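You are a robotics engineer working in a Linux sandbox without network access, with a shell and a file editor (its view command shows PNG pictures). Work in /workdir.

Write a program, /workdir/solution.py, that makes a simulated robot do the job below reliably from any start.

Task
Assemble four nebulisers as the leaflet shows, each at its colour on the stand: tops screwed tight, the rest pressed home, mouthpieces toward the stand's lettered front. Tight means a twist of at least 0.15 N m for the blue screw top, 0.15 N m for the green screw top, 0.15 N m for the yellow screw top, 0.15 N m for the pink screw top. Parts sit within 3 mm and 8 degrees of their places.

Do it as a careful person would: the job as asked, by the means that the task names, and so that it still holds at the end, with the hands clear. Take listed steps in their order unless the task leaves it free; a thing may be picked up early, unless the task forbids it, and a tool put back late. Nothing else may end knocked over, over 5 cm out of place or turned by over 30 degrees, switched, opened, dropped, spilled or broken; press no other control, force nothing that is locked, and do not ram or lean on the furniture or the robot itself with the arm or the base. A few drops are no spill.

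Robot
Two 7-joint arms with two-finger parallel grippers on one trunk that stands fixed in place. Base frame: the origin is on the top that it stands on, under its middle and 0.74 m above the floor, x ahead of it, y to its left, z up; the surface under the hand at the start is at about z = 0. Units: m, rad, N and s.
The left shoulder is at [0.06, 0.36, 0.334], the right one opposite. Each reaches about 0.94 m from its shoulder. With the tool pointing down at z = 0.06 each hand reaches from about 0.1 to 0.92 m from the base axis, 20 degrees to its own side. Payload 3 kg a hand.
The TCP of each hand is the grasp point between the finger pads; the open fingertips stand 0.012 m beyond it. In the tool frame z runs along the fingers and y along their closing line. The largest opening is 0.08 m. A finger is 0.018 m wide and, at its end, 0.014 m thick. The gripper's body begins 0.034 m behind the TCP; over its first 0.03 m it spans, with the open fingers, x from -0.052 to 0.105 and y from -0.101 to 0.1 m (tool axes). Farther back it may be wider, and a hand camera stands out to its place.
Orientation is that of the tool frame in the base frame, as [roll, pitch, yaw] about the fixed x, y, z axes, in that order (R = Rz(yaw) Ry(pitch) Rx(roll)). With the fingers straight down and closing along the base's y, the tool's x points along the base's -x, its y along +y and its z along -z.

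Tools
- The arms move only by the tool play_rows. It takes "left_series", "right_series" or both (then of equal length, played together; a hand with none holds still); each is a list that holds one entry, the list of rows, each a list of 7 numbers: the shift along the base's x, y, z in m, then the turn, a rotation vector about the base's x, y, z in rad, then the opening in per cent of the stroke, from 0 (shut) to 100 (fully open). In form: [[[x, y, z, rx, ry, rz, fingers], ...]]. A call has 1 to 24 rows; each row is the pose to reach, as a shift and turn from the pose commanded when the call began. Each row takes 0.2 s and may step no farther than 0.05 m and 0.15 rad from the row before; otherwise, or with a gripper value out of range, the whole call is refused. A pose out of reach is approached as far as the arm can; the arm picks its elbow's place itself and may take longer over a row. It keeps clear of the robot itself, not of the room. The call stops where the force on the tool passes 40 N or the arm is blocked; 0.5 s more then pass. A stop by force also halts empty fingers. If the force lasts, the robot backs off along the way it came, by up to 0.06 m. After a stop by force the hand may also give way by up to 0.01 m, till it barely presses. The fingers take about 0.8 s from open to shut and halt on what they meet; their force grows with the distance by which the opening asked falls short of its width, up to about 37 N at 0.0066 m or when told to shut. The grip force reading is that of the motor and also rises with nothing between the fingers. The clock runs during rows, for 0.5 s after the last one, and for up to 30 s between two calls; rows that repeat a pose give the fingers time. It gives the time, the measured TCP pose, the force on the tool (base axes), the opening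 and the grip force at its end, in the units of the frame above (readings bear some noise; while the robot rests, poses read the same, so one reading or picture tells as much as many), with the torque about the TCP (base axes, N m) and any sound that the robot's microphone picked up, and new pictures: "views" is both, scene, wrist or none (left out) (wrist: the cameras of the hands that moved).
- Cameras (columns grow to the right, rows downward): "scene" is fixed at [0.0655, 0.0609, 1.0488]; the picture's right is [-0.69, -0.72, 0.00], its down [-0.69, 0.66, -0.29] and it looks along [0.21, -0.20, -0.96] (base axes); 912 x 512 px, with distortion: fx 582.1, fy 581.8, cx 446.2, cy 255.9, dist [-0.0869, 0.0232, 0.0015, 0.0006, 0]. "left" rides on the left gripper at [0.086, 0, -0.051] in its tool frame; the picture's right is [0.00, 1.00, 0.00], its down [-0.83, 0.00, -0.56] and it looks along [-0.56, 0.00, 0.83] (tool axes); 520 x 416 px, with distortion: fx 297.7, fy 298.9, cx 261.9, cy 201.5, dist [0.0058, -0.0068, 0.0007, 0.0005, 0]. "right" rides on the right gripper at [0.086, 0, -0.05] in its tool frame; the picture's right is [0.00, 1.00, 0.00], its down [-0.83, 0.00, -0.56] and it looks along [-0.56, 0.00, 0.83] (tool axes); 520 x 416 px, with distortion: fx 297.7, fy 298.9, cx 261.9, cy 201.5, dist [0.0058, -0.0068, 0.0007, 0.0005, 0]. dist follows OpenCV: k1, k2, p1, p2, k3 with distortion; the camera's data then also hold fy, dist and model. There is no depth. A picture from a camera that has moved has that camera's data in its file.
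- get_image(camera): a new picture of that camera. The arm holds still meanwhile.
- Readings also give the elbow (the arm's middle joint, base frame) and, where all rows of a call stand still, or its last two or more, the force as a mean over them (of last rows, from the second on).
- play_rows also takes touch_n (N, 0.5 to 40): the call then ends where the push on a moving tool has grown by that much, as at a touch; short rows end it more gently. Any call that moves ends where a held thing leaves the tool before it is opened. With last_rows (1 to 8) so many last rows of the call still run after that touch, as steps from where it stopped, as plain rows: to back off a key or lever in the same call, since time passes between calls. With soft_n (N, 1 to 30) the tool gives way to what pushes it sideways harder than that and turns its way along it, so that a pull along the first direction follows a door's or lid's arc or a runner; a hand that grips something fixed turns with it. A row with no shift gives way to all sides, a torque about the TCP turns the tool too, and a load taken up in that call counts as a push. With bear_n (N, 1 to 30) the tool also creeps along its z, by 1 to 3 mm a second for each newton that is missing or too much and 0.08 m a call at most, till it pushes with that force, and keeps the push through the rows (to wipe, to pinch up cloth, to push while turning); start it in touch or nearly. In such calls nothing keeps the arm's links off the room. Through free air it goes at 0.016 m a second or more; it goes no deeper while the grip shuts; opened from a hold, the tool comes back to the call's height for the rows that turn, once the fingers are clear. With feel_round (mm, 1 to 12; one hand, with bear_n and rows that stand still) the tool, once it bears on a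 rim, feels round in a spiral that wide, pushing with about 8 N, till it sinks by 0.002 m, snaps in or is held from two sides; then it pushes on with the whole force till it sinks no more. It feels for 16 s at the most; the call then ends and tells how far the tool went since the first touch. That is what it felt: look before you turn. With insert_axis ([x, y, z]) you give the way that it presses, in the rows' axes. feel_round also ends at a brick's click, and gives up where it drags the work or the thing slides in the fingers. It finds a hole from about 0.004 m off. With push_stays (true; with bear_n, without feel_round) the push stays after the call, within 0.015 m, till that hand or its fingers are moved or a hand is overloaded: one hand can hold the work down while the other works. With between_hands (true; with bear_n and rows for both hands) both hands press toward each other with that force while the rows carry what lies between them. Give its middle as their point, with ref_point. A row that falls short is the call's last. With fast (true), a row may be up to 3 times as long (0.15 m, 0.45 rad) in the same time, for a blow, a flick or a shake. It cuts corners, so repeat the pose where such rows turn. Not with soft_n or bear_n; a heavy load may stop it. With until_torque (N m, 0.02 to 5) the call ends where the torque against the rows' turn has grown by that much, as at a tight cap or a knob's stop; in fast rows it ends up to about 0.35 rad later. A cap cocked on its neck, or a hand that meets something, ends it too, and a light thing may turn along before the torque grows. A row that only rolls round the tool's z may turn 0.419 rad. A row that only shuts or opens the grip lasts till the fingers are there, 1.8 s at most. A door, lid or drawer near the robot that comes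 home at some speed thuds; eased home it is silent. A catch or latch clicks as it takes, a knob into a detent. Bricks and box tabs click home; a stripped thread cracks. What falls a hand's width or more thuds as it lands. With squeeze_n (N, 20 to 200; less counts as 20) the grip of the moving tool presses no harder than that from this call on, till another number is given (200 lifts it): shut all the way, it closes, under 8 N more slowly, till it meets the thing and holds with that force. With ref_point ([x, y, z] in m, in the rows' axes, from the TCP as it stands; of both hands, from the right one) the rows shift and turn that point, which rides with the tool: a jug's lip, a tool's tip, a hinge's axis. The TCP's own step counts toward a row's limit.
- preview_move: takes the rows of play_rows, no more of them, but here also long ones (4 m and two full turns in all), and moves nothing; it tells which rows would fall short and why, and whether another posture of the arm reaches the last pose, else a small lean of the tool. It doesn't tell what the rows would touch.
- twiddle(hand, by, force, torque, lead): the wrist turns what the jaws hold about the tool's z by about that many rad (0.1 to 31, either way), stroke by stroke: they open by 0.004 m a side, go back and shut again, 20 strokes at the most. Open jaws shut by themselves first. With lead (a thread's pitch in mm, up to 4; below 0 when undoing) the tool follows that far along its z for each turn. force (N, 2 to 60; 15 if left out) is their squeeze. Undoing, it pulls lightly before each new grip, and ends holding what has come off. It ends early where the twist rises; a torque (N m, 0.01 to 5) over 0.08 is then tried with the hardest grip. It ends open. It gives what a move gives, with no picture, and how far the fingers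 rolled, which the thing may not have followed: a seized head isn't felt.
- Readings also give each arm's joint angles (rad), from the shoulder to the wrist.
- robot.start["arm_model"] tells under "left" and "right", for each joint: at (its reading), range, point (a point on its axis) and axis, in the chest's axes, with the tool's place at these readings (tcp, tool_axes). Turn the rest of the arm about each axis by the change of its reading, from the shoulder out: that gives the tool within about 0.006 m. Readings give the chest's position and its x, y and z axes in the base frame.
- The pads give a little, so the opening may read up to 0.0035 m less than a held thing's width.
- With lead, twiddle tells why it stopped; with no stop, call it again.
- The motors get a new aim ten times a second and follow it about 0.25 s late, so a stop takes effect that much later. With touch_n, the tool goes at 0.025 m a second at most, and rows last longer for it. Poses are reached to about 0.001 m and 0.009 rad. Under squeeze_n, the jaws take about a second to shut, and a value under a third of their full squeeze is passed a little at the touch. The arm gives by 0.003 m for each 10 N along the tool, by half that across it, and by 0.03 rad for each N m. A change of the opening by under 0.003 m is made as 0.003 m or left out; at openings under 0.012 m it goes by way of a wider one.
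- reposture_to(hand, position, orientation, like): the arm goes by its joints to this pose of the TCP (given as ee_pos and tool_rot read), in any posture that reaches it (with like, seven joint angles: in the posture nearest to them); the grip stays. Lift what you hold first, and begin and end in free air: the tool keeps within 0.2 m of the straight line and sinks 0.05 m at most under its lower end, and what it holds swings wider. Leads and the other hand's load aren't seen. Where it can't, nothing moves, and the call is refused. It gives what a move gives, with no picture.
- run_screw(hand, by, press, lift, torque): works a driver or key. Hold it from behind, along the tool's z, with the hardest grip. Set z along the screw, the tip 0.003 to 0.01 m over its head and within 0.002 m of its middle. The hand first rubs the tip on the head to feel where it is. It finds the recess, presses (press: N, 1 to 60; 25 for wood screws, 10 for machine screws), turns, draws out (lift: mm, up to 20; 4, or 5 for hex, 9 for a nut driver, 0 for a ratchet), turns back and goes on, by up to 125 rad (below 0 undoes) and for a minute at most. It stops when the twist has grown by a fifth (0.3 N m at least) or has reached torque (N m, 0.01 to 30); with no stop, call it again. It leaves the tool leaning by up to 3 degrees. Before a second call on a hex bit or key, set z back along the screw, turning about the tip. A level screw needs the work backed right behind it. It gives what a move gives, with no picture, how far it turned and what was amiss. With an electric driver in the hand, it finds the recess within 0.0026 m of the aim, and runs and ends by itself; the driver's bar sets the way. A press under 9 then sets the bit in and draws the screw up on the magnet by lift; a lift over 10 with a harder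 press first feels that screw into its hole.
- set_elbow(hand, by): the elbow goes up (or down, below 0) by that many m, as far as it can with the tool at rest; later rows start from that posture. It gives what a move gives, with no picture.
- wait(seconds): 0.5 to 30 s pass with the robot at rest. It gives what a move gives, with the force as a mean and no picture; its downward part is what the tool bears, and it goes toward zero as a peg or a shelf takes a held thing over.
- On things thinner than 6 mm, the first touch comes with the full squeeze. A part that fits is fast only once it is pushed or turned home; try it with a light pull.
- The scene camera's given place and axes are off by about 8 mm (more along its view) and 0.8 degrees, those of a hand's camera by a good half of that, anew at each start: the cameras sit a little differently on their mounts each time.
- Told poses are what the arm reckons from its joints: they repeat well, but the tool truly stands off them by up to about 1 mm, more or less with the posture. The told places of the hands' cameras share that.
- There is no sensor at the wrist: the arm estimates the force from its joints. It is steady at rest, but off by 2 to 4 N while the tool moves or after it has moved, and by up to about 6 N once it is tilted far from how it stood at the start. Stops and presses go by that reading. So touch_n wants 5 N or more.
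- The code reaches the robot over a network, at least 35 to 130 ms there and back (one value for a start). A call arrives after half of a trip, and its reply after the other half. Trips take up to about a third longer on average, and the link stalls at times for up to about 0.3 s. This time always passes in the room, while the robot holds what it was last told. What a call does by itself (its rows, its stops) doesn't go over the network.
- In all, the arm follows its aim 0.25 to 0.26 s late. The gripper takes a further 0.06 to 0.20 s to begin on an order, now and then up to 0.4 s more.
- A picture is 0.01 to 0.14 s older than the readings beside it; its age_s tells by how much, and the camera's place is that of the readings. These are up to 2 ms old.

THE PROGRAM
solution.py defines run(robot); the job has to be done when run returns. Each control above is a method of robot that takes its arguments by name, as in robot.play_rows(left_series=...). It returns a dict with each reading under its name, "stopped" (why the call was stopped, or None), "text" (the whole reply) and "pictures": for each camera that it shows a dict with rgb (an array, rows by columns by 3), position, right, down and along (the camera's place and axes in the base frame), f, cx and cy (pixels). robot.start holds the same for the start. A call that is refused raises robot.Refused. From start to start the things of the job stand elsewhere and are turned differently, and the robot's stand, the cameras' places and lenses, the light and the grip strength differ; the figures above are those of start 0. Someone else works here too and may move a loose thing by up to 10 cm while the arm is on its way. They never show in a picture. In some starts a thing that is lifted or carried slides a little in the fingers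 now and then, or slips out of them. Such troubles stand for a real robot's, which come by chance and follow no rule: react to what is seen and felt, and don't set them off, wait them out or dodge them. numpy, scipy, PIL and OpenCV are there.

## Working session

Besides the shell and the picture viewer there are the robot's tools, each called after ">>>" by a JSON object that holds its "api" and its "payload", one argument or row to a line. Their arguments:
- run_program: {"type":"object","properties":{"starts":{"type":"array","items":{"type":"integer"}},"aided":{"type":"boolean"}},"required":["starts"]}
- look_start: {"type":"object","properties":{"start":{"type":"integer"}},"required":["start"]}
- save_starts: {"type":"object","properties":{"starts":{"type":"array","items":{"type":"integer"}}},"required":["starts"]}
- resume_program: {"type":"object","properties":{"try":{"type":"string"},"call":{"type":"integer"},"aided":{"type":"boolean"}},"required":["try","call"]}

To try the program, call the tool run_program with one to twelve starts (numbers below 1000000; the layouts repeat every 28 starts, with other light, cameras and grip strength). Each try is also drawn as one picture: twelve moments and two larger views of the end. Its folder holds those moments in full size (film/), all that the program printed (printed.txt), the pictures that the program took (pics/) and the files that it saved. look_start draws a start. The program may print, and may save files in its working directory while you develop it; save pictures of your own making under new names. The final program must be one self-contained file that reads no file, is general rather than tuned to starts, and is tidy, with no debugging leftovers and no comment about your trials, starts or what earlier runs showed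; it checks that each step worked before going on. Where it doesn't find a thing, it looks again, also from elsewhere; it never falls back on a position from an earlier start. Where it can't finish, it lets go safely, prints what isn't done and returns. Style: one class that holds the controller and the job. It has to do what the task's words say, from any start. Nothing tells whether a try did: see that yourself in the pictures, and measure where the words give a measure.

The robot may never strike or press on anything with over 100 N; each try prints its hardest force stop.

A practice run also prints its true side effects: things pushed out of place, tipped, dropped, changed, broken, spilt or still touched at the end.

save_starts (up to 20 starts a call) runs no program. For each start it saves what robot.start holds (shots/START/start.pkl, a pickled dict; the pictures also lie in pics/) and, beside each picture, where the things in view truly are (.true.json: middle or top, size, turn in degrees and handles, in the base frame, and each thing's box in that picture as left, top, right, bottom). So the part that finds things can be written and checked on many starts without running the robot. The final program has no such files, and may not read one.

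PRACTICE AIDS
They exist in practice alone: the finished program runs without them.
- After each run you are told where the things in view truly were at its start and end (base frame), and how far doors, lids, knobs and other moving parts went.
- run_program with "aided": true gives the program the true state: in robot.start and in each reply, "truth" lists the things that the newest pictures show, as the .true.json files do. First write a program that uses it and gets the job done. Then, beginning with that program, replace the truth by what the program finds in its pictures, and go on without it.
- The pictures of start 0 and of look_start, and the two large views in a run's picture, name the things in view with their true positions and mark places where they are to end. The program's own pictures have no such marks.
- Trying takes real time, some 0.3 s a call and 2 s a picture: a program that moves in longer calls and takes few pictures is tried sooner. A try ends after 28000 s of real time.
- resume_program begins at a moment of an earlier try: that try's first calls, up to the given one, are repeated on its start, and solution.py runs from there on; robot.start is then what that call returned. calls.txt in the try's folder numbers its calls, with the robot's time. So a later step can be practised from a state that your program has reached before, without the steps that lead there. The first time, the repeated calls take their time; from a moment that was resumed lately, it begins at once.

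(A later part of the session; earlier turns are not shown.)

```bash
cd /workdir && cat src/00_head.py src/05_things.py src/10_init.py src/20_motion.py
```

```text
"""Assemble four nebulisers on their stand, in the order of the leaflet.

The hand cameras are calibrated on the stand's labels. Parts are found by
fitting their outlines to the pictures, and every move is checked against a
model of the arms and of what stands on the table.
"""
import heapq
from collections import deque
from contextlib import suppress
from functools import partial
from itertools import combinations
from types import SimpleNamespace as Record

import cv2
import numpy as np
from scipy import ndimage
from scipy.spatial.transform import Rotation
from scipy.stats import theilslopes

# ---- The robot (metres, radians) ----
SIDE = {"left": 1, "right": -1}
OTHER = {"left": "right", "right": "left"}
SHOULDER = {hand: np.array([0.06, 0.36 * side, 0.334]) for hand, side in SIDE.items()}
JOINT_SIGN = {"left": np.array([-1, 1, -1, 1, -1, 1, -1.0]), "right": np.ones(7)}
UPPER_ARM = np.array([0.0825, 0, 0.316])
FOREARM = np.array([-0.0825, 0, 0.384])
WRIST_TO_TCP = np.array([-0.088, 0, 0.207])
DOWN = np.diag([-1.0, 1.0, -1.0])
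UP = np.array([0, 0, 1.0])
STROKE = 0.08
CAMERA_AT = np.array([0.086, 0, -0.05])
CAMERA_LEAN = 0.597
# Boxes (low corner, high corner) in the tool frame; a finger's y counts from its pad.
HAND_BOXES = np.array([
    [[-0.023, -0.102, -0.070], [0.023, 0.102, -0.034]],
    [[-0.033, -0.102, -0.100], [0.033, 0.102, -0.070]],
    [[-0.046, -0.090, -0.140], [0.046, 0.090, -0.100]],
    [[-0.053, -0.021, -0.086], [-0.020, 0.021, -0.044]],
    [[0.030, -0.007, -0.095], [0.070, 0.007, -0.062]],
    [[0.070, -0.014, -0.079], [0.106, 0.014, -0.045]]])
FINGER_BOXES = np.array([
    [[-0.009, 0.000, -0.009], [0.009, 0.015, 0.012]],
    [[-0.010, 0.003, -0.021], [0.010, 0.021, -0.009]],
    [[-0.011, 0.006, -0.034], [0.011, 0.027, -0.021]]])
# Balls (x, y, z, radius) round the camera mast between the arms.
MAST = np.array([[0, 0, 0.03, 0.045], [0.035, 0, 0.08, 0.035]]
                + [[-0.15 * z, 0, z, 0.025] for z in np.arange(0.1, 0.95, 0.04)])
SHORT_LEG = 0.5
RETREAT = 0.05
WALL_X = 0.64
EASEL_X = 0.46
# How far a camera may be off: its place, its turn, focal length, middle, and the bias of edges in pixels.
LENS_PLAY = [0.005] * 3 + [0.01] * 3 + [0.01, 2.5, 2.5, 0.5]
OFFSET_PLAY = 0.0004


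def turn(axis, angle):
    """Rotation matrices about the x, y or z axis, for one angle or many."""
    angle = np.asarray(angle, float)
    i, j = {"x": (1, 2), "y": (2, 0), "z": (0, 1)}[axis]
    matrix = np.tile(np.eye(3), angle.shape + (1, 1))
    matrix[..., i, i] = matrix[..., j, j] = np.cos(angle)
    matrix[..., j, i] = np.sin(angle)
    matrix[..., i, j] = -np.sin(angle)
    return matrix


def spin(vector):
    return Rotation.from_rotvec(vector).as_matrix()


def rotvec(matrix):
    return Rotation.from_matrix(matrix).as_rotvec()


def length(vectors):
    return np.sqrt(np.sum(np.square(vectors), axis=-1))


def righted(R):
    """Axes turned the shortest way so that their z points up."""
    return spin(np.cross(R[:, 2], UP) / np.sinc(np.arccos(min(1, R[2, 2])) / np.pi)) @ R


def tool(yaw, lean=0.0):
    """Fingers down, the hand leaning over toward yaw; a positive lean raises the camera."""
    return turn("z", yaw) @ turn("y", lean) @ DOWN


def ball_gaps(first, second):
    """Least gap between each set of balls in first (..., n, 4) and the balls second (m, 4)."""
    if not len(second):
        return np.ones(first.shape[:-2])
    a, b = first[..., :3], second[:, :3]
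    square = (a * a).sum(-1)[..., None] + (b * b).sum(-1) - 2 * a @ b.T
    return (np.sqrt(np.maximum(square, 0)) - first[..., 3:] - second[:, 3]).min(axis=(-2, -1))


def balls(points, radius):
    points = np.reshape(points, (-1, 3))
    return np.column_stack([points, np.full(len(points), radius)])



# ---- The things ----
HUES = {"blue": 214, "green": 131, "yellow": 47, "pink": 343}
COLOURS = tuple(HUES)
TRAY_FLOOR = 0.004
SLAB_TOP = 0.022
PEG_TOP = 0.0345
PEGS = {colour: np.array([0.075 * (i - 1.5), 0, 0]) for i, colour in enumerate(COLOURS)}
CIRCLE = turn("z", np.arange(32) * np.pi / 16)[:, :, 0]


def lathe(*profile):
    """A convex piece turned from (height, radius) pairs in millimetres."""
    return np.vstack([radius * CIRCLE + height * UP for height, radius in profile]) / 1000


def label(colour):
    corners = np.array([[-1, -1, 0], [1, -1, 0], [1, 1, 0], [-1, 1, 0]])
    return PEGS[colour] + [0, -0.03, 0.0004] + corners * [0.01975, 0.0069, 0]


SPOUT = lathe((0, 12.8), (32, 12.8)) * [1, 0.65, 1] @ turn("x", 0.75).T + 0.0224 * UP
# Each part as convex pieces, with its foot at the origin and its axis along z.
SHAPES = {
    "cup": [lathe((0, 16.5), (2.5, 18), (30, 18), (40.3, 17.5))],
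    "cone": [lathe((0, 10.7), (3.5, 10.7)), lathe((3.5, 6.6), (36, 6.6), (38, 5.8))],
    "top": [lathe((0, 21.8), (15.3, 21.8), (21, 10.9)), lathe((21, 10.9), (40.5, 10.9))],
    "valve": [lathe((0, 13.5), (15, 14.5)), lathe((21.5, 17), (25.3, 17)), lathe((25.3, 8.8), (39, 8.8))],
    "mouthpiece": [lathe((0, 13), (23.7, 13), (29.7, 9.5)), SPOUT],
    "mask": [lathe((0, 13), (18, 13)), lathe((18, 13), (38.4, 24)), lathe((38.4, 26), (43.7, 26.1), (46, 22))],
    "stand": [label(colour) for colour in COLOURS]}
MIDDLES = {kind: (np.vstack(pieces).min(0) + np.vstack(pieces).max(0)) / 2 for kind, pieces in SHAPES.items()}
# The ways a part can rest besides upright: its tilt, and its roll about its own axis, in degrees.
RESTS = {
    "cup": [(90, 0), (180, 0)],
    "cone": [(97, 0), (180, 0)],
    "top": [(90, 0), (113, 0), (180, 0)],
    "valve": [(88, 0), (110, 0), (180, 0)],
    "mouthpiece": [(90, 0), (90, 180), (70, 90), (90, -90), (133, -90)],
    "mask": [(71, 0), (180, 0)]}
ENDS = {"blue": "mouthpiece", "green": "mouthpiece", "yellow": "mask", "pink": "mask"}
# The leaflet's steps, as the kind of part and the colour of its place.
STEPS = ([(kind, colour) for kind in ("cup", "cone", "top", "valve") for colour in COLOURS]
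         + [(kind, colour) for colour, kind in ENDS.items()])
# Heights above the table of a seated part's foot, and of the tip that it goes over.
SEATS = {"cup": 0.022, "cone": 0.040, "top": 0.052, "valve": 0.078, "mouthpiece": 0.104, "mask": 0.104}
MOUTHS = {"cup": PEG_TOP, "cone": 0.063, "top": 0.078, "valve": 0.093, "mouthpiece": 0.117, "mask": 0.117}
# Where the fingers take a part, as height above its foot and width: standing, and fallen over.
GRIPS = {"cup": (0.030, 0.036), "cone": (0.038, 0.013), "top": (0.034, 0.022), "valve": (0.026, 0.034),
         "mouthpiece": (0.025, 0.026), "mask": (0.043, 0.052)}
FALLEN_GRIPS = {"cup": [(0.025, 0.036)], "cone": [(0.025, 0.013)], "top": [(0.031, 0.022), (0.008, 0.044)],
                "valve": [(0.021, 0.034)], "mouthpiece": [(0.015, 0.026), (0.011, 0.026)],
                "mask": [(0.041, 0.052), (0.009, 0.026)]}
# The tilts at which a part may be stood on the table, each with its cost.
STANDING = [(0, 0), (0.08, 1), (0.15, 3), (0.22, 7)]
SKIRT_GRIP = (0.011, 0.044)
THREAD = 0.004
TWIST = 0.3
YAWS = np.arange(24) * np.pi / 12
CELL = 0.003
GRID = np.stack(np.meshgrid(np.arange(-0.03, WALL_X, CELL), np.arange(-0.78, 0.66, CELL), [0.0],
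                            indexing="ij"), -1)[:, :, 0]


def lattice(*ranges):
    return np.stack(np.meshgrid(*[np.linspace(*each) for each in ranges]), -1).reshape(-1, len(ranges))


def skin(pieces):
    """Small balls spread over the surface of turned pieces."""
    points = []
    for piece in pieces:
        rings = piece.reshape(-1, len(CIRCLE), 3)[:, ::2]
        for low, high in zip(rings, rings[1:]):
            points += list(np.linspace(low, high, 2 + int(length(high - low).max() / 0.009)))
    return balls(np.unique(np.round(np.vstack(points), 4), axis=0), 0.0005)


SKINS = {kind: skin(pieces) for kind, pieces in SHAPES.items() if kind != "stand"}
SKINS["stand"] = balls(np.vstack([lattice((-0.152, 0.152, 30), (-0.04, 0.035, 8), (-0.003, -0.003, 1)),
                                  lattice((-0.1125, 0.1125, 4), (0, 0, 1), (0.004, 0.01, 2))]), 0.003)


def skin_of(thing):
    return np.column_stack([SKINS[thing.kind][:, :3] @ thing.R.T + thing.p, SKINS[thing.kind][:, 3]])


def middle_of(thing):
    return thing.p + thing.R @ MIDDLES[thing.kind]


def tilt_of(thing):
    return np.arccos(np.clip(thing.R[2, 2], -1, 1))


def moved(thing, p, R):
    return Record(**{**vars(thing), "p": p, "R": R})


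def resting(kind, colour, spot, R):
    """A part turned by R that rests with its lower portion round a spot."""
    points = SKINS[kind][:, :3] @ R.T
    lowest = points[:, 2].min()
    low = points[points[:, 2] < lowest + 0.022]
    return Record(kind=kind, colour=colour, p=spot - np.append(low[:, :2].mean(0), lowest), R=R)


class Nebulisers:
    """The controller of both arms, and the job."""

    def __init__(self, robot):
        self.robot = robot
        self.now = robot.start
        self.sounds = ""
        self.limits = {hand: np.array(robot.start["arm_model"][hand]["range"]).T for hand in SIDE}
        self.rest = {hand: np.array([-0.9, -0.35, 0, 2.5, 0, 1.0, -0.8]) for hand in SIDE}
        self.trail = {hand: deque(maxlen=6) for hand in SIDE}
        self.opening = {hand: STROKE for hand in SIDE}
        self.lens = {hand: np.zeros(10) for hand in SIDE}
        self.casts = {hand: [np.ones(3)] for hand in SIDE}
        self.stale = True
        self.shunned = []
        self.stand = None
        self.parts = []
        self.fast = set()
        self.seated = []
        self.held = None
        self.leaflet = self.easel(np.array([EASEL_X, -0.5, 0]), np.array([EASEL_X, 0.4, 0]))
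        self.clutter = np.zeros((0, 4))
        self.level = np.zeros(GRID.shape[:2], bool)

    # ---- What stands where ----

    @staticmethod
    def easel(first, second):
        """Balls over a leaflet that leans back from an edge on the table."""
        share, rise = lattice((0, 1, 2 + int(length(second - first) / 0.016)), (0, 0.32, 21)).T
        return balls(first + np.outer(share, second - first) + np.outer(rise, [0.5, 0, 0.866]), 0.006)

    def place_of(self, kind, colour, stand=None):
        """A part as it sits when it is home."""
        stand = stand or self.stand
        return Record(kind=kind, colour="white" if kind == "cone" else colour, R=stand.R,
                      p=stand.p + stand.R @ PEGS[colour] + (SEATS[kind] - SLAB_TOP) * UP)

    def things(self, without=None):
        """All that stands on the table and has a known outline."""
        return [part for part in self.parts if part is not without] + [self.stand] * bool(self.stand)

    def carried(self):
        """The held part in the base frame, or None."""
        if self.held:
            p, R = self.pose(self.held.hand)
            return moved(self.held, p + R @ self.held.p, R @ self.held.R)
        return None

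    def load(self, hand):
        return skin_of(self.held)[::3] if self.held and self.held.hand == hand else None

    def room(self, without=None):
        """Balls round everything that the arms must not touch."""
        things = self.things(without) + [self.place_of(*step) for step in self.seated]
        return np.vstack([self.leaflet, self.clutter] + [skin_of(thing) for thing in things])
    # ---- Kinematics ----

    @staticmethod
    def frames(hand, q):
        """Places and axes of an arm's links, for one posture or many."""
        q = np.asarray(q) * JOINT_SIGN[hand]
        shoulder = turn("z", q[..., 0]) @ turn("y", q[..., 1])
        upper = shoulder @ turn("z", q[..., 2])
        fore = upper @ turn("y", q[..., 3]) @ turn("z", q[..., 4])
        last = fore @ turn("y", q[..., 5])
        elbow = SHOULDER[hand] + upper @ UPPER_ARM
        wrist = elbow + upper @ turn("y", q[..., 3]) @ FOREARM
        return Record(shoulder=shoulder, upper=upper, fore=fore, elbow=elbow, wrist=wrist,
                      p=wrist + last @ WRIST_TO_TCP, R=last @ turn("z", q[..., 6]))

    def solutions(self, hand, p, R):
        """The postures that reach a pose, sampled along the last joint's range."""
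        low, high = self.limits[hand]
        q7 = np.linspace(low[6], high[6], 96) * JOINT_SIGN[hand][6]
        last = R @ turn("z", -q7)
        reach = p - last @ WRIST_TO_TCP - SHOULDER[hand]
        a, b = length(UPPER_ARM), length(FOREARM)
        bend = (length(reach) ** 2 - a * a - b * b) / (2 * a * b)
        q4 = (np.arccos(np.clip(bend, -1, 1)) + np.arctan2(UPPER_ARM[0], UPPER_ARM[2])
              - np.arctan2(FOREARM[0], FOREARM[2]))
        in_fore = turn("y", -q4) @ UPPER_ARM + FOREARM
        in_last = np.einsum("nij,ni->nj", last, reach)
        flex = in_fore[:, 2] / np.hypot(in_last[:, 0], in_last[:, 2])
        found = []
        for sign6 in (1, -1):
            q6 = sign6 * np.arccos(np.clip(flex, -1, 1)) - np.arctan2(in_last[:, 0], in_last[:, 2])
            q6 = (q6 + 1.8) % (2 * np.pi) - 1.8
            seen = np.einsum("nij,nj->ni", turn("y", q6), in_last)
            q5 = np.angle((in_fore[:, 0] + 1j * in_fore[:, 1]) * (seen[:, 0] - 1j * seen[:, 1]))
            upper = last @ turn("y", -q6) @ turn("z", -q5) @ turn("y", -q4)
            for sign2 in (1, -1):
                q1 = np.arctan2(sign2 * upper[:, 1, 2], sign2 * upper[:, 0, 2])
                q2 = sign2 * np.arccos(np.clip(upper[:, 2, 2], -1, 1))
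                q3 = np.arctan2(sign2 * upper[:, 2, 1], -sign2 * upper[:, 2, 0])
                q = np.stack([q1, q2, q3, q4, q5, q6, q7], 1) * JOINT_SIGN[hand]
                found.append(q[(abs(bend) < 1) & (abs(flex) < 1)])
        found = np.vstack(found)
        return found[((found > low + 0.02) & (found < high - 0.02)).all(1)]

    # ---- Clearances ----

    def links(self, hand, q):
        """Balls round an arm: those at its root, along its middle and at its end."""
        f = self.frames(hand, q)
        root = SHOULDER[hand] + 0 * f.p
        y2, y3, y5 = f.shoulder[..., 1], f.upper[..., 1], -SIDE[hand] * f.fore[..., 1]
        z3, z5, y7, z7 = f.upper[..., 2], f.fore[..., 2], f.R[..., 1], f.R[..., 2]
        groups = (
            [(root - drop * UP, r) for drop, r in
             ((0.31, 0.075), (0.25, 0.068), (0.19, 0.06), (0.13, 0.06), (0.07, 0.06))]
            + [(root + s * y2, 0.057) for s in (-0.06, 0, 0.06)]
            + [(root + s * z3, 0.058) for s in (0.08, 0.15, 0.22)],
            [(f.elbow + s * y3, 0.06) for s in (-0.055, 0.055)]
            + [(f.wrist - s * z5, 0.058) for s in (0.3, 0.22)],
            [(f.wrist - 0.14 * z5 + 0.07 * y5, 0.028), (f.wrist - 0.07 * z5 + 0.08 * y5, 0.028)]
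            + [(f.wrist + s * y5, 0.05) for s in (0, 0.07)]
            + [(f.p - s * z7, 0.047) for s in (0.245, 0.19, 0.135)])
        gripper = ([(f.p - 0.065 * z7 + s * y7, 0.034) for s in (-0.075, -0.025, 0.025, 0.075)]
                   + [(f.p + f.R @ [0.088, 0, -0.062], 0.022), (f.p + f.R @ [-0.035, 0, -0.065], 0.025),
                      (f.p - 0.005 * z7, 0.02)])
        return [np.stack([np.concatenate([c, np.full(c.shape[:-1] + (1,), r)], -1) for c, r in group], -2)
                for group in (*groups, gripper)]

    def own_gap(self, hand, q):
        """How much farther an arm is than it has to be from itself, the mast and the resting arm."""
        root, middle, end, gripper = self.links(hand, q)
        far = np.concatenate([end, gripper], -2)
        apart = length(far[..., :, None, :3] - root[..., None, :, :3]) - far[..., 3:] - root[..., None, :, 3]
        moving, other = np.concatenate([middle, far], -2), np.vstack(self.links(OTHER[hand], self.rest[OTHER[hand]]))
        return np.minimum.reduce([apart.min(axis=(-2, -1)) - 0.025, ball_gaps(moving, MAST) - 0.007,
                                  ball_gaps(moving, other) - 0.035])

    def arm_gap(self, hand, q, room):
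        """Gap between an arm's links and the table, the wall and what stands about."""
        moving = np.concatenate(self.links(hand, q)[1:3], -2)
        bounds = np.minimum(moving[..., 2], WALL_X - moving[..., 0]) - moving[..., 3]
        return np.minimum(bounds.min(-1), ball_gaps(moving, room[room[:, 2] > 0.05][::2]) - 0.005)

    @staticmethod
    def hand_boxes(opening):
        finger = FINGER_BOXES + [0, opening / 2, 0]
        boxes = np.vstack([HAND_BOXES, finger, finger * [1, -1, 1]])
        return boxes.mean(1), abs(boxes[:, 1] - boxes[:, 0]) / 2

    def hand_gap(self, p, R, opening, room, load=None):
        """Gap between the gripper at one pose, with its load (balls), and the room."""
        middle, half = self.hand_boxes(opening)
        near = room[length(room[:, :3] - (p - 0.05 * R[:, 2])) < 0.15]
        lowest = p[2] + middle @ R[2] - half @ abs(R[2])
        gap = min(0.04, lowest.min(), lowest[:len(HAND_BOXES)].min() - TRAY_FLOOR,
                  WALL_X - (p[0] + middle @ R[0] + half @ abs(R[0])).max())
        if len(near):
            near = np.column_stack([(near[:, :3] - p) @ R, near[:, 3]])
            out = abs(near[:, None, :3] - middle) - half
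            apart = length(np.maximum(out, 0)) + np.minimum(out.max(-1), 0) - near[:, 3:]
            gap = min(gap, apart.min(), 1 if load is None else ball_gaps(load, near))
        if load is not None:
            gap = min(gap, (p[2] + load[:, :3] @ R[2]).min())
        return gap

    # ---- Planning ----

    def postures(self, hand, p, R, room):
        """The clear postures for a pose, and how awkward each one is."""
        q = self.solutions(hand, p, R)
        if not len(q):
            return q, np.zeros(0)
        low, high = self.limits[hand]
        own, arm = self.own_gap(hand, q), self.arm_gap(hand, q, room)
        slack = np.minimum(q - low, high - q) / [0.4, 0.4, 0.4, 0.12, 0.4, 0.3, 0.3]
        cost = (3 * (np.maximum(0, 1 - slack) ** 2).sum(1) + 6 * np.maximum(0, 1 - own / 0.03) ** 2
                + 4 * np.maximum(0, 1 - arm / 0.03) ** 2 + 0.12 * (q[:, [0, 2, 4]] ** 2).sum(1)
                + 3 * np.maximum(0, 1 - q[:, 3] / 2.0) + 3 * (0.66 - self.frames(hand, q).elbow[:, 2]))
        clear = (own > 0.002) & (arm > 0.005)
        return q[clear], cost[clear]

    def chain(self, hand, poses, room, start=None):
        """Cost and first posture of the best way through poses that needs no change of posture."""
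        later, total = None, None
        for p, R in reversed(poses):
            q, cost = self.postures(hand, p, R, room)
            cost = cost / len(poses)
            if later is not None and len(q):
                step = q[:, None] - later
                swing = length(step[..., :6])
                step_cost = np.where((swing < 1.1) & (abs(step[..., 6]) < 2.6), 2 * swing ** 2, np.inf)
                cost = cost + (step_cost + total).min(1)
            if not np.isfinite(cost).any():
                return np.inf, None
            later, total = q, cost
        if start is None:
            total = total + 0.15 * length(later - self.joints(hand))
        else:
            total = total + 0.3 * (np.square(later - start) @ [0.3, 1, 0.3, 1, 1, 1, 0.2])
        return total.min(), later[np.argmin(total)]

    def leg_gaps(self, hand, q, room):
        """For each posture, the gap to the robot itself and the gap to the room."""
        f = self.frames(hand, q)
        load = self.load(hand)
        gripper = [self.hand_gap(p, R, self.width(hand), room, load) for p, R in zip(f.p, f.R)]
        return self.own_gap(hand, q), np.minimum(self.arm_gap(hand, q, room), gripper)

    def leg_clear(self, hand, first, second, room):
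        """Whether moving the joints evenly from one posture to another is safe."""
        q = np.linspace(first, second, 4 + int(abs(second - first).max() / 0.05))
        p = self.frames(hand, q).p
        if (p[:, 2].min() < min(p[0, 2], p[-1, 2]) - 0.035
                or length(p - np.linspace(p[0], p[-1], len(p))).max() > 0.15):
            return False
        own, gaps = self.leg_gaps(hand, q, room)
        from_start, to_end = length(p - p[0]), length(p - p[-1])
        wanted = np.minimum(0.022, np.minimum(gaps[0] + 0.15 * from_start, gaps[-1] + 0.15 * to_end))
        return own.min() > min(0.008, own[0], own[-1]) - 0.003 and (gaps > wanted - 0.003).all()

    def route(self, hand, goal, refused):
        """Postures from the present one to the goal, joined by safe legs other than the refused ones."""
        room = self.room()
        nodes = [self.joints(hand), goal]
        if not refused and self.leg_clear(hand, *nodes, room):
            return nodes
        ends = [self.frames(hand, q) for q in nodes]
        for q, f in zip(nodes[:2], ends):
            outward = (f.p - SHOULDER[hand]) * [1, 1, 0]
            outward *= max(0, 0.34 / length(outward) - 1)
            inward = np.array([min(0, 0.42 - f.p[0]), 0, 0])
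            for shift in (0.05 * UP, 0.12 * UP, 0.05 * UP + outward + inward, 0.16 * UP + outward + inward):
                near, cost = self.postures(hand, f.p + shift, f.R, room)
                if len(near):
                    nodes.append(near[np.argmin(cost + 4 * length(near - q))])
        for height in (0.2, 0.33):
            for x, y in ((0.38, 0.36), (0.36, 0.1), (0.3, 0.58)):
                near, cost = self.postures(hand, np.array([x, y * SIDE[hand], height]), DOWN, room)
                if len(near):
                    for roll in (nodes[0][6], goal[6]):
                        nodes.append(np.append(near[np.argmin(cost)][:6], roll))
        nodes += self.trail[hand]
        queue, done = [(0.0, 0.0, [0])], set()
        while queue:
            _, cost, way = heapq.heappop(queue)
            here = nodes[way[-1]]
            if way[-1] in done or (len(way) > 1 and not self.leg_clear(hand, nodes[way[-2]], here, room)):
                continue
            if way[-1] == 1:
                return [nodes[i] for i in way]
            done.add(way[-1])
            for i, q in enumerate(nodes):
                if i not in done and not any(length(a - here) + length(b - q) < 0.3 for a, b in refused):
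                    further = cost + 0.5 + length(q - here)
                    heapq.heappush(queue, (further + length(goal - q), further, way + [i]))
        return None

    # ---- Moving ----

    def call(self, control, **arguments):
        """Use one of the robot's controls and keep its readings."""
        self.now = getattr(self.robot, control)(**arguments)
        self.sounds += str(self.now.get("heard") or "")
        if self.held and "left the tool" in (self.now["stopped"] or ""):
            raise RuntimeError("a part slipped out of the fingers")
        return self.now["stopped"]

    def pose(self, hand):
        return (np.array(self.now[hand + "_ee_pos"]),
                Rotation.from_euler("xyz", self.now[hand + "_tool_rot"]).as_matrix())

    def joints(self, hand):
        return np.array(self.now[hand + "_joint angles"])

    def width(self, hand):
        return self.now[hand + "_grip_width"]

    def rows(self, hand, shift=(0, 0, 0), twist=(0, 0, 0), stride=0.03, still=1):
        """The arguments of one call that shifts and turns a hand evenly, then stands still."""
        change = np.concatenate([shift, twist])
        count = int(np.clip(np.ceil(max(length(shift) / stride, length(twist) / 0.14)), 1, 24 - still))
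        shares = np.minimum(1, np.arange(1, count + still + 1) / count)
        fingers = 100 * float(self.opening[hand]) / STROKE
        return {hand + "_series": [[(change * share).tolist() + [fingers] for share in shares]]}

    def play(self, hand, shift=(0, 0, 0), twist=(0, 0, 0), stride=0.03, still=1, **options):
        return self.call("play_rows", views="none", **self.rows(hand, shift, twist, stride, still), **options)

    def move(self, hand, p, R=None, within=0.003, stride=0.03):
        """Go straight to a pose through free air; tell whether the hand got there."""
        R = self.pose(hand)[1] if R is None else R
        for attempt in range(5):
            here, turned = self.pose(hand)
            shift, twist = p - here, rotvec(R @ turned.T)
            if attempt == 4 or (length(shift) < within and length(twist) < 0.006 + 8 * within):
                break
            if self.play(hand, shift, twist, stride):
                raise RuntimeError("the arm was stopped on its way")
        return length(shift) < max(within, 0.002) and length(twist) < 0.04

    def fingers(self, hand, opening):
        self.opening[hand] = float(np.clip(opening, 0, STROKE))
        self.play(hand, still=0)

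    def swing(self, hand, q, splits=3):
        """Move the joints evenly to a posture; a way that is refused is gone in short, straight pieces."""
        f, before = self.frames(hand, q), self.joints(hand)
        try:
            if self.call("reposture_to", hand=hand, position=f.p.tolist(), like=q.tolist(),
                         orientation=Rotation.from_matrix(f.R).as_euler("xyz").tolist()):
                raise RuntimeError("the arm was stopped on its way")
        except self.robot.Refused:
            if abs(q - before)[:6].max() < SHORT_LEG and abs(q - before)[6] < 2 * SHORT_LEG:
                return self.move(hand, f.p, f.R)
            return (splits > 0 and self.swing(hand, (before + q) / 2, splits - 1)
                    and self.leg_clear(hand, self.joints(hand), q, self.room()) and self.swing(hand, q, splits - 1))
        self.trail[hand].append(before)
        return True

    def travel(self, hand, goal):
        """Take an arm to a posture, the other one resting; tell whether it got there."""
        other = OTHER[hand]
        if goal is not self.rest[hand] and length(self.joints(other) - self.rest[other]) > 0.3:
            if not self.travel(other, self.rest[other]):
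                return False
        refused = []
        for _ in range(6):
            way = self.route(hand, goal, refused)
            if way is None:
                break
            for before, q in zip(way, way[1:]):
                if length(self.joints(hand) - before) > 0.3 and not self.leg_clear(hand, self.joints(hand), q, self.room()):
                    break
                if not self.swing(hand, q):
                    refused.append((self.joints(hand), q))
                    break
            else:
                self.call("wait", seconds=0.5)
                return True
        return False
```

```bash
cd /workdir && cat src/30_fit.py src/40_find.py
```

```text
    # ---- Pictures ----

    def look(self, hand):
        """Take a picture with a hand's camera and split it into one signal for each colour."""
        picture = self.robot.get_image(camera=hand)["pictures"][hand]
        rgb = np.asarray(picture["rgb"], np.float32)
        dull = rgb[::4, ::4].reshape(-1, 3)
        dull = dull[(np.ptp(dull, axis=1) < 0.25 * dull.max(1)) & (dull.min(1) > 35) & (dull.max(1) < 245)]
        if len(dull) > 500:
            self.casts[hand].append(np.median(dull / dull.mean(1, keepdims=True), axis=0))
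        rgb = cv2.GaussianBlur(rgb / np.median(self.casts[hand], axis=0).astype(np.float32), (0, 0), 0.7)
        red, green, blue = cv2.split(rgb)
        chroma = (red - (green + blue) / 2 + 0.866j * (green - blue)).astype(np.complex64)
        signals, masks = {"white": rgb.mean(2)}, {}
        for colour, hue in HUES.items():
            own = chroma * np.complex64(np.exp(-1j * np.radians(hue)))
            signals[colour] = np.maximum(0, own.real - 0.9 * abs(own.imag))
            masks[colour] = (own.real > 0.14 * rgb.max(2) + 4) & (abs(own.imag) < 0.4 * own.real)
        p, R = self.pose(hand)
        left, _, right = np.linalg.svd(np.stack([picture[axis] for axis in ("right", "down", "along")], 1))
        return Record(hand=hand, p=p, R=R, opening=self.width(hand), signals=signals, masks=masks,
                      tint=chroma / (rgb.max(2) + 15), at=np.array(picture["position"]), axes=left @ right,
                      focus=np.array([picture["f"], picture.get("fy", picture["f"])]),
                      middle=np.array([picture["cx"], picture["cy"]]), dist=picture.get("dist", np.zeros(5)),
                      offset=np.zeros(3), held=[self.carried()] if self.held else [])

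    def eye(self, view):
        """The calibrated place and axes of the camera that took a view."""
        lens = self.lens[view.hand]
        return view.at + view.offset + view.axes @ lens[:3], view.axes @ spin(lens[3:6])

    def project(self, view, points):
        """Pixels (column, row) of points; those behind the camera land far outside."""
        at, axes = self.eye(view)
        lens = self.lens[view.hand]
        seen = (points - at) @ axes
        x, y = np.moveaxis(np.clip(seen[..., :2] / np.maximum(seen[..., 2:], 1e-4), -2, 2), -1, 0)
        k1, k2, p1, p2 = view.dist[:4]
        square = x * x + y * y
        gain = 1 + k1 * square + k2 * square ** 2 + 2 * (p1 * y + p2 * x)
        bent = np.stack([x * gain + p2 * square, y * gain + p1 * square], -1)
        return bent * view.focus * (1 + lens[6]) + view.middle + lens[7:9]

    def in_sight(self, view, points, pixels, border=3):
        """Which points lie in the picture and aren't behind the fingers."""
        size = view.signals["white"].shape[::-1]
        clear = ((pixels > border) & (pixels < np.subtract(size, border + 1))).all(-1)
        low = clear & (pixels[:, 1] > 0.62 * size[1])
        start = (self.eye(view)[0] - view.p) @ view.R
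        ray = (points[low] - view.p) @ view.R - start
        middle, half = self.hand_boxes(view.opening + 0.0045)
        half = half + 0.002
        sides = (np.stack([middle - half, middle + half])[:, None, -6:] - start) / (ray[:, None] + 1e-12)
        enter, leave = sides.min(0).max(-1), sides.max(0).min(-1)
        clear[low] = ~((enter < leave) & (enter < 0.99)).any(-1)
        return clear

    @staticmethod
    def sample(image, pixels):
        return ndimage.map_coordinates(image, [pixels[..., 1], pixels[..., 0]], order=1, mode="nearest")

    # ---- Fitting outlines ----

    def pieces(self, thing):
        """A thing's convex pieces with their colours; the stand has its labels and what is seated."""
        if thing.kind != "stand":
            return [(thing.colour, piece) for piece in SHAPES[thing.kind]]
        found = list(zip(COLOURS, SHAPES["stand"]))
        for kind, colour in self.seated:
            if kind != "cone":
                found += [(colour, piece + PEGS[colour] + (SEATS[kind] - SLAB_TOP) * UP) for piece in SHAPES[kind]]
        return found

    def hulls(self, view, thing):
        """For each piece of a thing that shows: its colour, and its outline in space and in the picture."""
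        found = []
        for colour, piece in self.pieces(thing):
            points = piece @ thing.R.T + thing.p
            pixels = self.project(view, points)
            corners = cv2.convexHull(pixels.astype(np.float32), returnPoints=False)[:, 0]
            if len(corners) > 2 and (abs(pixels - view.middle) < view.middle).all(1).any():
                found.append((colour, points[corners], pixels[corners]))
        return found

    @staticmethod
    def beyond(pixels, hull):
        """How far pixels lie outside a convex outline; negative inside."""
        if not ((pixels > hull.min(0) - 1) & (pixels < hull.max(0) + 1)).all(1).any():
            return np.ones(len(pixels))
        side = np.roll(hull, -1, 0) - hull
        normal = side[:, ::-1] * [1, -1] / (length(side)[:, None] + 1e-9)
        return (pixels @ normal.T - (hull * normal).sum(1)).max(1)

    def covers(self, view, thing, others):
        """Outlines of the pieces of other things that may hide a thing or merge with it."""
        at = self.eye(view)[0]
        depth = np.inf if thing.kind == "stand" else length(middle_of(thing) - at)
        return [hull for other in [*others, *view.held] if other is not thing
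                for colour, points, hull in self.hulls(view, other)
                if colour == thing.colour or length(points.mean(0) - at) < depth]

    def outline(self, view, thing, covers=()):
        """Visible points along a thing's outline: places, pixels, outward normals and colours."""
        hulls = self.hulls(view, thing)
        found, colours = [np.zeros((0, 7))], []
        for colour, points, pixels in hulls:
            if thing.colour not in (None, colour):
                continue
            side = np.roll(pixels, -1, 0) - pixels
            ends = np.cumsum(length(side))
            along = np.arange(1, ends[-1], max(2, ends[-1] / 120))
            k = np.searchsorted(ends, along)
            share = 1 - (ends[k] - along) / length(side[k])
            places = points[k] + share[:, None] * (points[(k + 1) % len(points)] - points[k])
            spots = self.project(view, places)
            normals = side[k, ::-1] * [1, -1] / length(side[k])[:, None]
            keep = self.in_sight(view, places, spots)
            for _, _, hull in hulls:
                if hull is not pixels:
                    keep &= self.beyond(spots + 0.4 * normals, hull) > 0
            for hull in covers:
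                keep &= (self.beyond(spots, hull) > 0.5) & (self.beyond(spots + 2 * normals, hull) > 0.5)
            found.append(np.column_stack([places, spots, normals])[keep])
            colours += [colour] * keep.sum()
        found = np.vstack(found)
        return found[:, :3], found[:, 3:5], found[:, 5:], np.array(colours)

    def edges(self, view, spots, normals, colours, reach):
        """How far out along each normal an edge of the right colour lies, and whether there is one."""
        steps = np.arange(-reach - 2, reach + 2.01, 0.5)
        lines = spots[:, None] + normals[:, None] * steps[:, None]
        values = np.zeros(lines.shape[:2])
        for colour in set(colours):
            values[colours == colour] = self.sample(view.signals[colour], lines[colours == colour])
        inner, outer = values[:, :-4], values[:, 4:]
        if "white" in set(colours):
            drop = np.maximum(inner - outer, 0.6 * (outer - inner))
        else:
            drop = (inner - outer) * np.clip(1.3 - 1.3 * outer / (inner + 1), 0.1, 1) ** (reach > 2.5)
        peaks = (drop[:, 1:-1] >= drop[:, :-2]) & (drop[:, 1:-1] > drop[:, 2:])
        steps = steps[2:-2]
        liking = np.sqrt(np.maximum(drop[:, 1:-1], 0)) * peaks / (1 + (steps[1:-1] / (reach + 1)) ** 2)
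        best = liking.argmax(1) + 1
        strength = drop[np.arange(len(drop)), best]
        weight = np.maximum(0, drop - 0.6 * strength[:, None]) * (abs(steps - steps[best][:, None]) < 1.6)
        return (weight @ steps) / (weight.sum(1) + 1e-9), (liking.max(1) > 0) & (strength > 4)

    def fit(self, views, thing, play, reach, others=(), axes=np.eye(3), rounds=6, swell=0.3, lens=False):
        """A copy of a thing moved onto its edges in the views, with the share of them that agree.

        play is how far it may shift and turn about the axes, reach how far off it may be, and swell
        by how many pixels all its edges may be biased. With lens, the camera is calibrated as well.
        """
        fitted = Record(**vars(thing))
        covers = [self.covers(view, thing, others) for view in views]
        hand = views[0].hand
        slack = 1e-9 + np.concatenate([play, LENS_PLAY if lens else [0] * 9 + [swell],
                                       [OFFSET_PLAY * lens] * 3 * len(views)])
        state = np.zeros(len(slack))
        if lens:
            state[6:16] = self.lens[hand]
        for share in np.clip(np.linspace(1, -0.4, rounds), 0, 1) ** 1.5:
            slopes, misses, weights, agreed = [], [], [], []
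            for i, view in enumerate(views):
                places, spots, normals, colours = self.outline(view, fitted, covers[i])
                at, camera = self.eye(view)
                seen = (places - at) @ camera
                span = float(np.clip(np.round(share * reach * view.focus[0] / length(fitted.p - at)), 2, 24))
                miss, found = self.edges(view, spots, normals, colours, span)
                miss = miss - self.lens[view.hand][9] - (0 if lens else state[15])
                flat = normals * view.focus / seen[:, 2:]
                pull = np.column_stack([flat, -(flat * seen[:, :2]).sum(1) / seen[:, 2]])
                push = pull @ camera.T
                slope = np.zeros((len(miss), len(slack)))
                slope[:, :16] = np.column_stack([
                    push @ axes, np.cross(places - fitted.p, push) @ axes, -pull, np.cross(pull, seen),
                    (normals * (spots - view.middle)).sum(1), normals, np.ones(len(miss))])
                slope[:, 16 + 3 * i:19 + 3 * i] = -push
                slopes.append(slope * slack)
                misses.append(miss)
                weights.append(found / (1 + (miss / (0.35 * span)) ** 2) ** 2)
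                agreed.append(found & (abs(miss) < np.maximum(1, 0.0005 * view.focus[0] / seen[:, 2])))
            slopes, misses, weights = np.vstack(slopes), np.concatenate(misses), np.concatenate(weights)
            step = slack * np.linalg.solve(slopes.T * weights @ slopes + np.eye(len(slack)),
                                           slopes.T @ (weights * misses) - state / slack)
            state += step
            fitted.p, fitted.R = fitted.p + axes @ step[:3], spin(axes @ step[3:6]) @ fitted.R
            if lens:
                self.lens[hand] = state[6:16].copy()
                for view, offset in zip(views, state[16:].reshape(-1, 3)):
                    view.offset = offset.copy()
        fitted.seen = sum(map(len, agreed))
        fitted.score = sum(map(np.sum, agreed)) / (fitted.seen + 5)
        fitted.bias = state[15]
        return fitted

    # ---- Finding things ----

    def plan(self, views, images, height):
        """Images of the views laid on a level plane; nan where a view doesn't show a cell."""
        points = (GRID + height * UP).reshape(-1, 3)
        layers = np.full((len(views), len(points)), np.nan, np.float32)
        for layer, view, image in zip(layers, views, images):
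            near = np.flatnonzero(length(points - view.at) < 0.6)
            pixels = self.project(view, points[near])
            shown = self.in_sight(view, points[near], pixels)
            column, row = np.round(pixels[shown]).astype(int).T
            layer[near[shown]] = image[row, column]
        return layers.reshape((len(views),) + GRID.shape[:2])

    def consensus(self, views, images, height):
        """The mean of the images on a level plane, played down where few views show a cell."""
        layers = self.plan(views, images, height)
        return np.nansum(layers, 0) / (np.isfinite(layers).sum(0) + 0.5)

    def hidden(self, view):
        """An image that is nan where known things show, and zero elsewhere."""
        image = np.zeros(view.signals["white"].shape, np.uint8)
        for thing in self.things():
            for _, _, hull in self.hulls(view, thing):
                cv2.fillConvexPoly(image, np.round(hull).astype(np.int32), 1)
        return np.where(cv2.dilate(image, np.ones((7, 7))), np.nan, 0)

    @staticmethod
    def peaks(score, least, most, apart):
        """The places of the highest peaks on the grid."""
        cells = np.argwhere((score == ndimage.maximum_filter(score, 3)) & (score > least))
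        spots = []
        for i, j in sorted(cells, key=lambda cell: -score[tuple(cell)]):
            if len(spots) < most and all(length(GRID[i, j] - spot) > apart for spot in spots):
                spots.append(GRID[i, j])
        return spots

    def labels(self, view):
        """Colours and places of the patches in a view that have about a label's size."""
        at, axes = self.eye(view)
        found = []
        for colour, mask in view.masks.items():
            _, _, stats, middles = cv2.connectedComponentsWithStats(mask.astype(np.uint8))
            for area, pixel in zip(stats[1:, 4], middles[1:]):
                ray = axes @ np.append((pixel - view.middle) / view.focus, 1)
                depth = (SLAB_TOP - at[2]) / ray[2]
                if depth > 0 and 0.00015 < area * depth ** 2 / view.focus.prod() / -ray[2] < 0.0008:
                    found.append((colour, at + depth * ray))
        return found

    def find_stand(self, views):
        """The stand as pairs of its labels suggest it and all its edges confirm it, or None."""
        guesses = []
        for view in views:
            for (one, here), (other, there) in combinations(self.labels(view), 2):
                apart = (PEGS[other] - PEGS[one])[0]
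                if one != other and abs(length(there - here) - abs(apart)) < 0.012:
                    along = (there - here) / apart
                    R = turn("z", np.arctan2(along[1], along[0]))
                    p = (here + there - R @ (label(one) + label(other)).mean(0)) / 2
                    guess = Record(kind="stand", colour=None, p=p, R=R)
                    guesses.append(self.fit([view], guess, [0.01, 0.01, 0.01, 0, 0, 0.1], 0.006))
        best = max(guesses, key=lambda guess: guess.score ** 3 * guess.seen, default=None)
        return moved(best, np.append(best.p[:2], SLAB_TOP), best.R) if best and best.score > 0.55 else None

    def find_leaflet(self, views):
        """Find the leaflet's lower edge by its cream paper."""
        cream = [(view.tint * np.exp(-0.66j)).real > 0.035 for view in views]
        layers = self.plan(views, cream, 0)
        paper = np.nansum(layers, 0) > 0.75 * np.isfinite(layers).sum(0)
        paper = ndimage.binary_opening(ndimage.binary_closing(paper, iterations=2), np.ones((3, 15)))
        regions, count = ndimage.label(paper)
        edges = []
        for region in range(1, count + 1):
            cells = regions == region
            front = GRID[cells.argmax(0), np.arange(cells.shape[1])][cells.any(0)]
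            if len(front) * CELL > 0.25:
                edges.append(front)
        for front in sorted(edges, key=len)[-1:]:
            slope, x = theilslopes(front[:, 0], front[:, 1])[:2]
            y = front[abs(front[:, 0] - x - slope * front[:, 1]) < 0.01, 1]
            if len(y) * CELL > 0.25 and abs(slope) < 0.3:
                self.leaflet = self.easel(*[np.array([x + slope * end - 0.003, end, 0])
                                            for end in (y.min() - 0.02, y.max() + 0.02)])

    def open_cells(self):
        """The cells of the grid that neither the robot nor the leaflet takes up."""
        free = length(GRID) > 0.07
        for shoulder in SHOULDER.values():
            free &= length(GRID[..., :2] - shoulder[:2]) > 0.09
        low, high = self.leaflet[:, :2].min(0), self.leaflet[:, :2].max(0)
        return free & ~((GRID[..., :2] > low + 0.01) & (GRID[..., :2] < high)).all(-1)

    def find_clutter(self, views):
        """Find the trays' rims, coloured things that are no parts, and level places."""
        free = self.open_cells()
        known = [self.hidden(view) for view in views]
        slopes = [abs(self.slope(view)) / (view.signals["white"] + 40) for view in views]
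        rough = self.consensus(views, [np.minimum(1, slope / 0.5) + gone for slope, gone in zip(slopes, known)], 0.01)
        rims = np.zeros(rough.shape, np.uint8)
        lines = cv2.HoughLinesP(((rough > 0.5) & free).astype(np.uint8), 1, np.pi / 360, 30, None, 40, 6)
        for line in [] if lines is None else lines[:, 0].tolist():
            cv2.line(rims, line[:2], line[2:], 1)
        found = [balls(GRID[rims > 0] + 0.011 * UP, 0.001)[::2]]
        tinted = [(abs(view.tint) > 0.22) + gone for view, gone in zip(views, known)]
        heap = free
        for height in (0.01, 0.03, 0.05):
            heap = ndimage.binary_opening(heap & (self.consensus(views, tinted, height) > 0.6), np.ones((7, 7)))
            found.append(balls(GRID[::4, ::4][heap[::4, ::4]] + height * UP, 0.012))
        self.clutter = np.vstack(found)
        plain = [(slope < 0.2) & (abs(view.tint) < 0.09) for view, slope in zip(views, slopes)]
        plain = ndimage.binary_closing(self.consensus(views, plain, 0.002) > 0.62) & (rims == 0) & free
        self.level = ndimage.distance_transform_edt(plain) * CELL > 0.028

    @staticmethod
    def slope(view):
        return cv2.Sobel(view.signals["white"], -1, 1, 0) + 1j * cv2.Sobel(view.signals["white"], -1, 0, 1)

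    def rings(self, view, radius, height):
        """How much each pixel of a view from above looks like the middle of a colourless ring."""
        slope = self.slope(view)
        grain = slope ** 2 / (abs(slope) ** 2 + 400) * (abs(view.tint) < 0.15)
        radius *= view.focus[0] / (view.at[2] - height)
        steps = np.arange(-int(radius) - 2, int(radius) + 3)
        spokes = steps + 1j * steps[:, None]
        ring = np.exp(-(abs(spokes) - radius) ** 2)
        ring = ring / ring.sum() * np.exp(2j * np.angle(spokes))
        return cv2.dilate(cv2.filter2D(grain.real, -1, ring.real) + cv2.filter2D(grain.imag, -1, ring.imag), None)

    def candidates(self, views, colour, fallen):
        """The places where parts of a colour may stand, or lie if fallen."""
        known = [self.hidden(view) for view in views]
        free = self.open_cells()
        if colour != "white":
            images = [ndimage.binary_fill_holes(view.masks[colour]) + gone for view, gone in zip(views, known)]
            score = ndimage.gaussian_filter(self.consensus(views, images, 0.016), 2)
            return self.peaks(score * free, 0.4, 8, 0.025)
        if fallen:
            images = [np.minimum(0.25, cv2.morphologyEx(np.log(view.signals["white"] + 20), cv2.MORPH_TOPHAT,
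                                                        np.ones((21, 21)))) * (abs(view.tint) < 0.15) + gone
                      for view, gone in zip(views, known)]
            score = ndimage.grey_opening(self.consensus(views, images, 0.009), 3)
            return self.peaks(ndimage.gaussian_filter(score, 1.5) * free, 0.03, 16, 0.025)
        score = sum(self.consensus(views, [self.rings(view, radius, height) + gone
                                           for view, gone in zip(views, known)], height)
                    for radius, height in ((0.0063, 0.038), (0.0107, 0.004)))
        return self.peaks(score * free, 0.5, 10, 0.015)

    def ground(self, spot):
        """The spot on the stand's slab, or else between the table's top and a tray's floor."""
        x, y, _ = (spot - self.stand.p) @ self.stand.R
        return np.append(spot[:2], SLAB_TOP if abs(x) < 0.155 and abs(y) < 0.04 else 0.75 * TRAY_FLOOR)

    def guesses(self, views, kind, colour, spot, fallen):
        """The best fit of a part at a spot, upright or in its other ways of resting."""
        spot = self.ground(spot)
        views = [view for view in views if self.in_sight(view, spot[None], self.project(view, spot[None]), 8)[0]]
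        views = sorted(views, key=lambda view: length(view.at - spot))[:5]
        if len(views) < 2:
            return []
        fits = []
        for tilt, roll in np.radians(RESTS[kind]) if fallen else [(0, 0)]:
            turning = kind == "mouthpiece" or np.sin(tilt) > 0.1
            starts = [(spot, yaw, 0.008) for yaw in YAWS[::2]]
            if not turning:
                starts = ([(spot + 0.005 * side, 0, 0.008) for side in CIRCLE[::8]]
                          + [(spot + by * UP, 0, 0.003) for by in (-0.003, 0.001)])
            for start, yaw, reach in starts:
                guess = resting(kind, colour, start, turn("z", yaw) @ turn("y", tilt) @ turn("z", roll))
                fits.append(self.fit(views[:3], guess, [0.01, 0.01, 0.001, 0, 0, 0.5 * turning], reach, rounds=4))
        play = [0.005, 0.005, 0.003, 0.2 * fallen, 0.2 * fallen, 0.2 * (fallen or kind == "mouthpiece")]
        for keep, reach, others in ((3 + 2 * fallen, 0.003 + 0.003 * fallen, ()), (1, 0.003, self.things())):
            fits = [self.fit(views, guess, play, reach, others)
                    for guess in sorted(fits, key=lambda guess: -guess.score)[:keep]]
        best = fits[0]
        sunk = spot[2] - skin_of(best)[:, 2].min()
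        best.p = best.p + sunk * UP
        return [best] if abs(sunk) < 0.008 else []

    def missing(self):
        """Kinds and colours of the parts that are neither seated nor found."""
        wanted = [(kind, "white" if kind == "cone" else colour) for kind, colour in STEPS
                  if (kind, colour) not in self.seated]
        for part in self.parts:
            if (part.kind, part.colour) in wanted:
                wanted.remove((part.kind, part.colour))
        return wanted

    def find_parts(self, views, close=()):
        """Find the loose parts anew, first those that stand; return the spots that want a closer look."""
        self.parts, doubts, every = [], [], [*views, *close]
        due = self.place_of(*STEPS[len(self.seated)])
        for colours in (COLOURS, ["white"]):
            for fallen, least in ((False, 0.6), (True, 0.5)):
                fits = []
                for colour in colours:
                    kinds = sorted({kind for kind, own in self.missing() if own == colour})
                    for spot in self.candidates(views, colour, fallen) if kinds else []:
                        for kind in kinds:
                            fits += self.guesses(every, kind, colour, spot, fallen)
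                            fits += self.guesses(every, kind, colour, spot, False) if fallen else []
                    if fallen and colour == due.colour and due.kind in kinds:
                        fits.append(self.fit(every, due, [0.002, 0.002, 0.006, 0.1, 0.1, 0], 0.008, self.things()))
                limit = len(doubts) + 2 + sum(colour in colours for _, colour in self.missing())
                for fit in sorted(fits, key=lambda fit: -fit.score):
                    middle = middle_of(fit)
                    taken = (fit.score > least and (fit.kind, fit.colour) in self.missing()
                             and all(length(middle - middle_of(part)) > 0.02 for part in self.parts))
                    if taken:
                        self.parts.append(fit)
                    unsure = fit.score > 0.3 if fallen else taken and fit.score < 0.66
                    if unsure and len(doubts) < limit and all(length(middle - spot) > 0.04 for spot in doubts):
                        doubts.append(middle)
        return doubts
```

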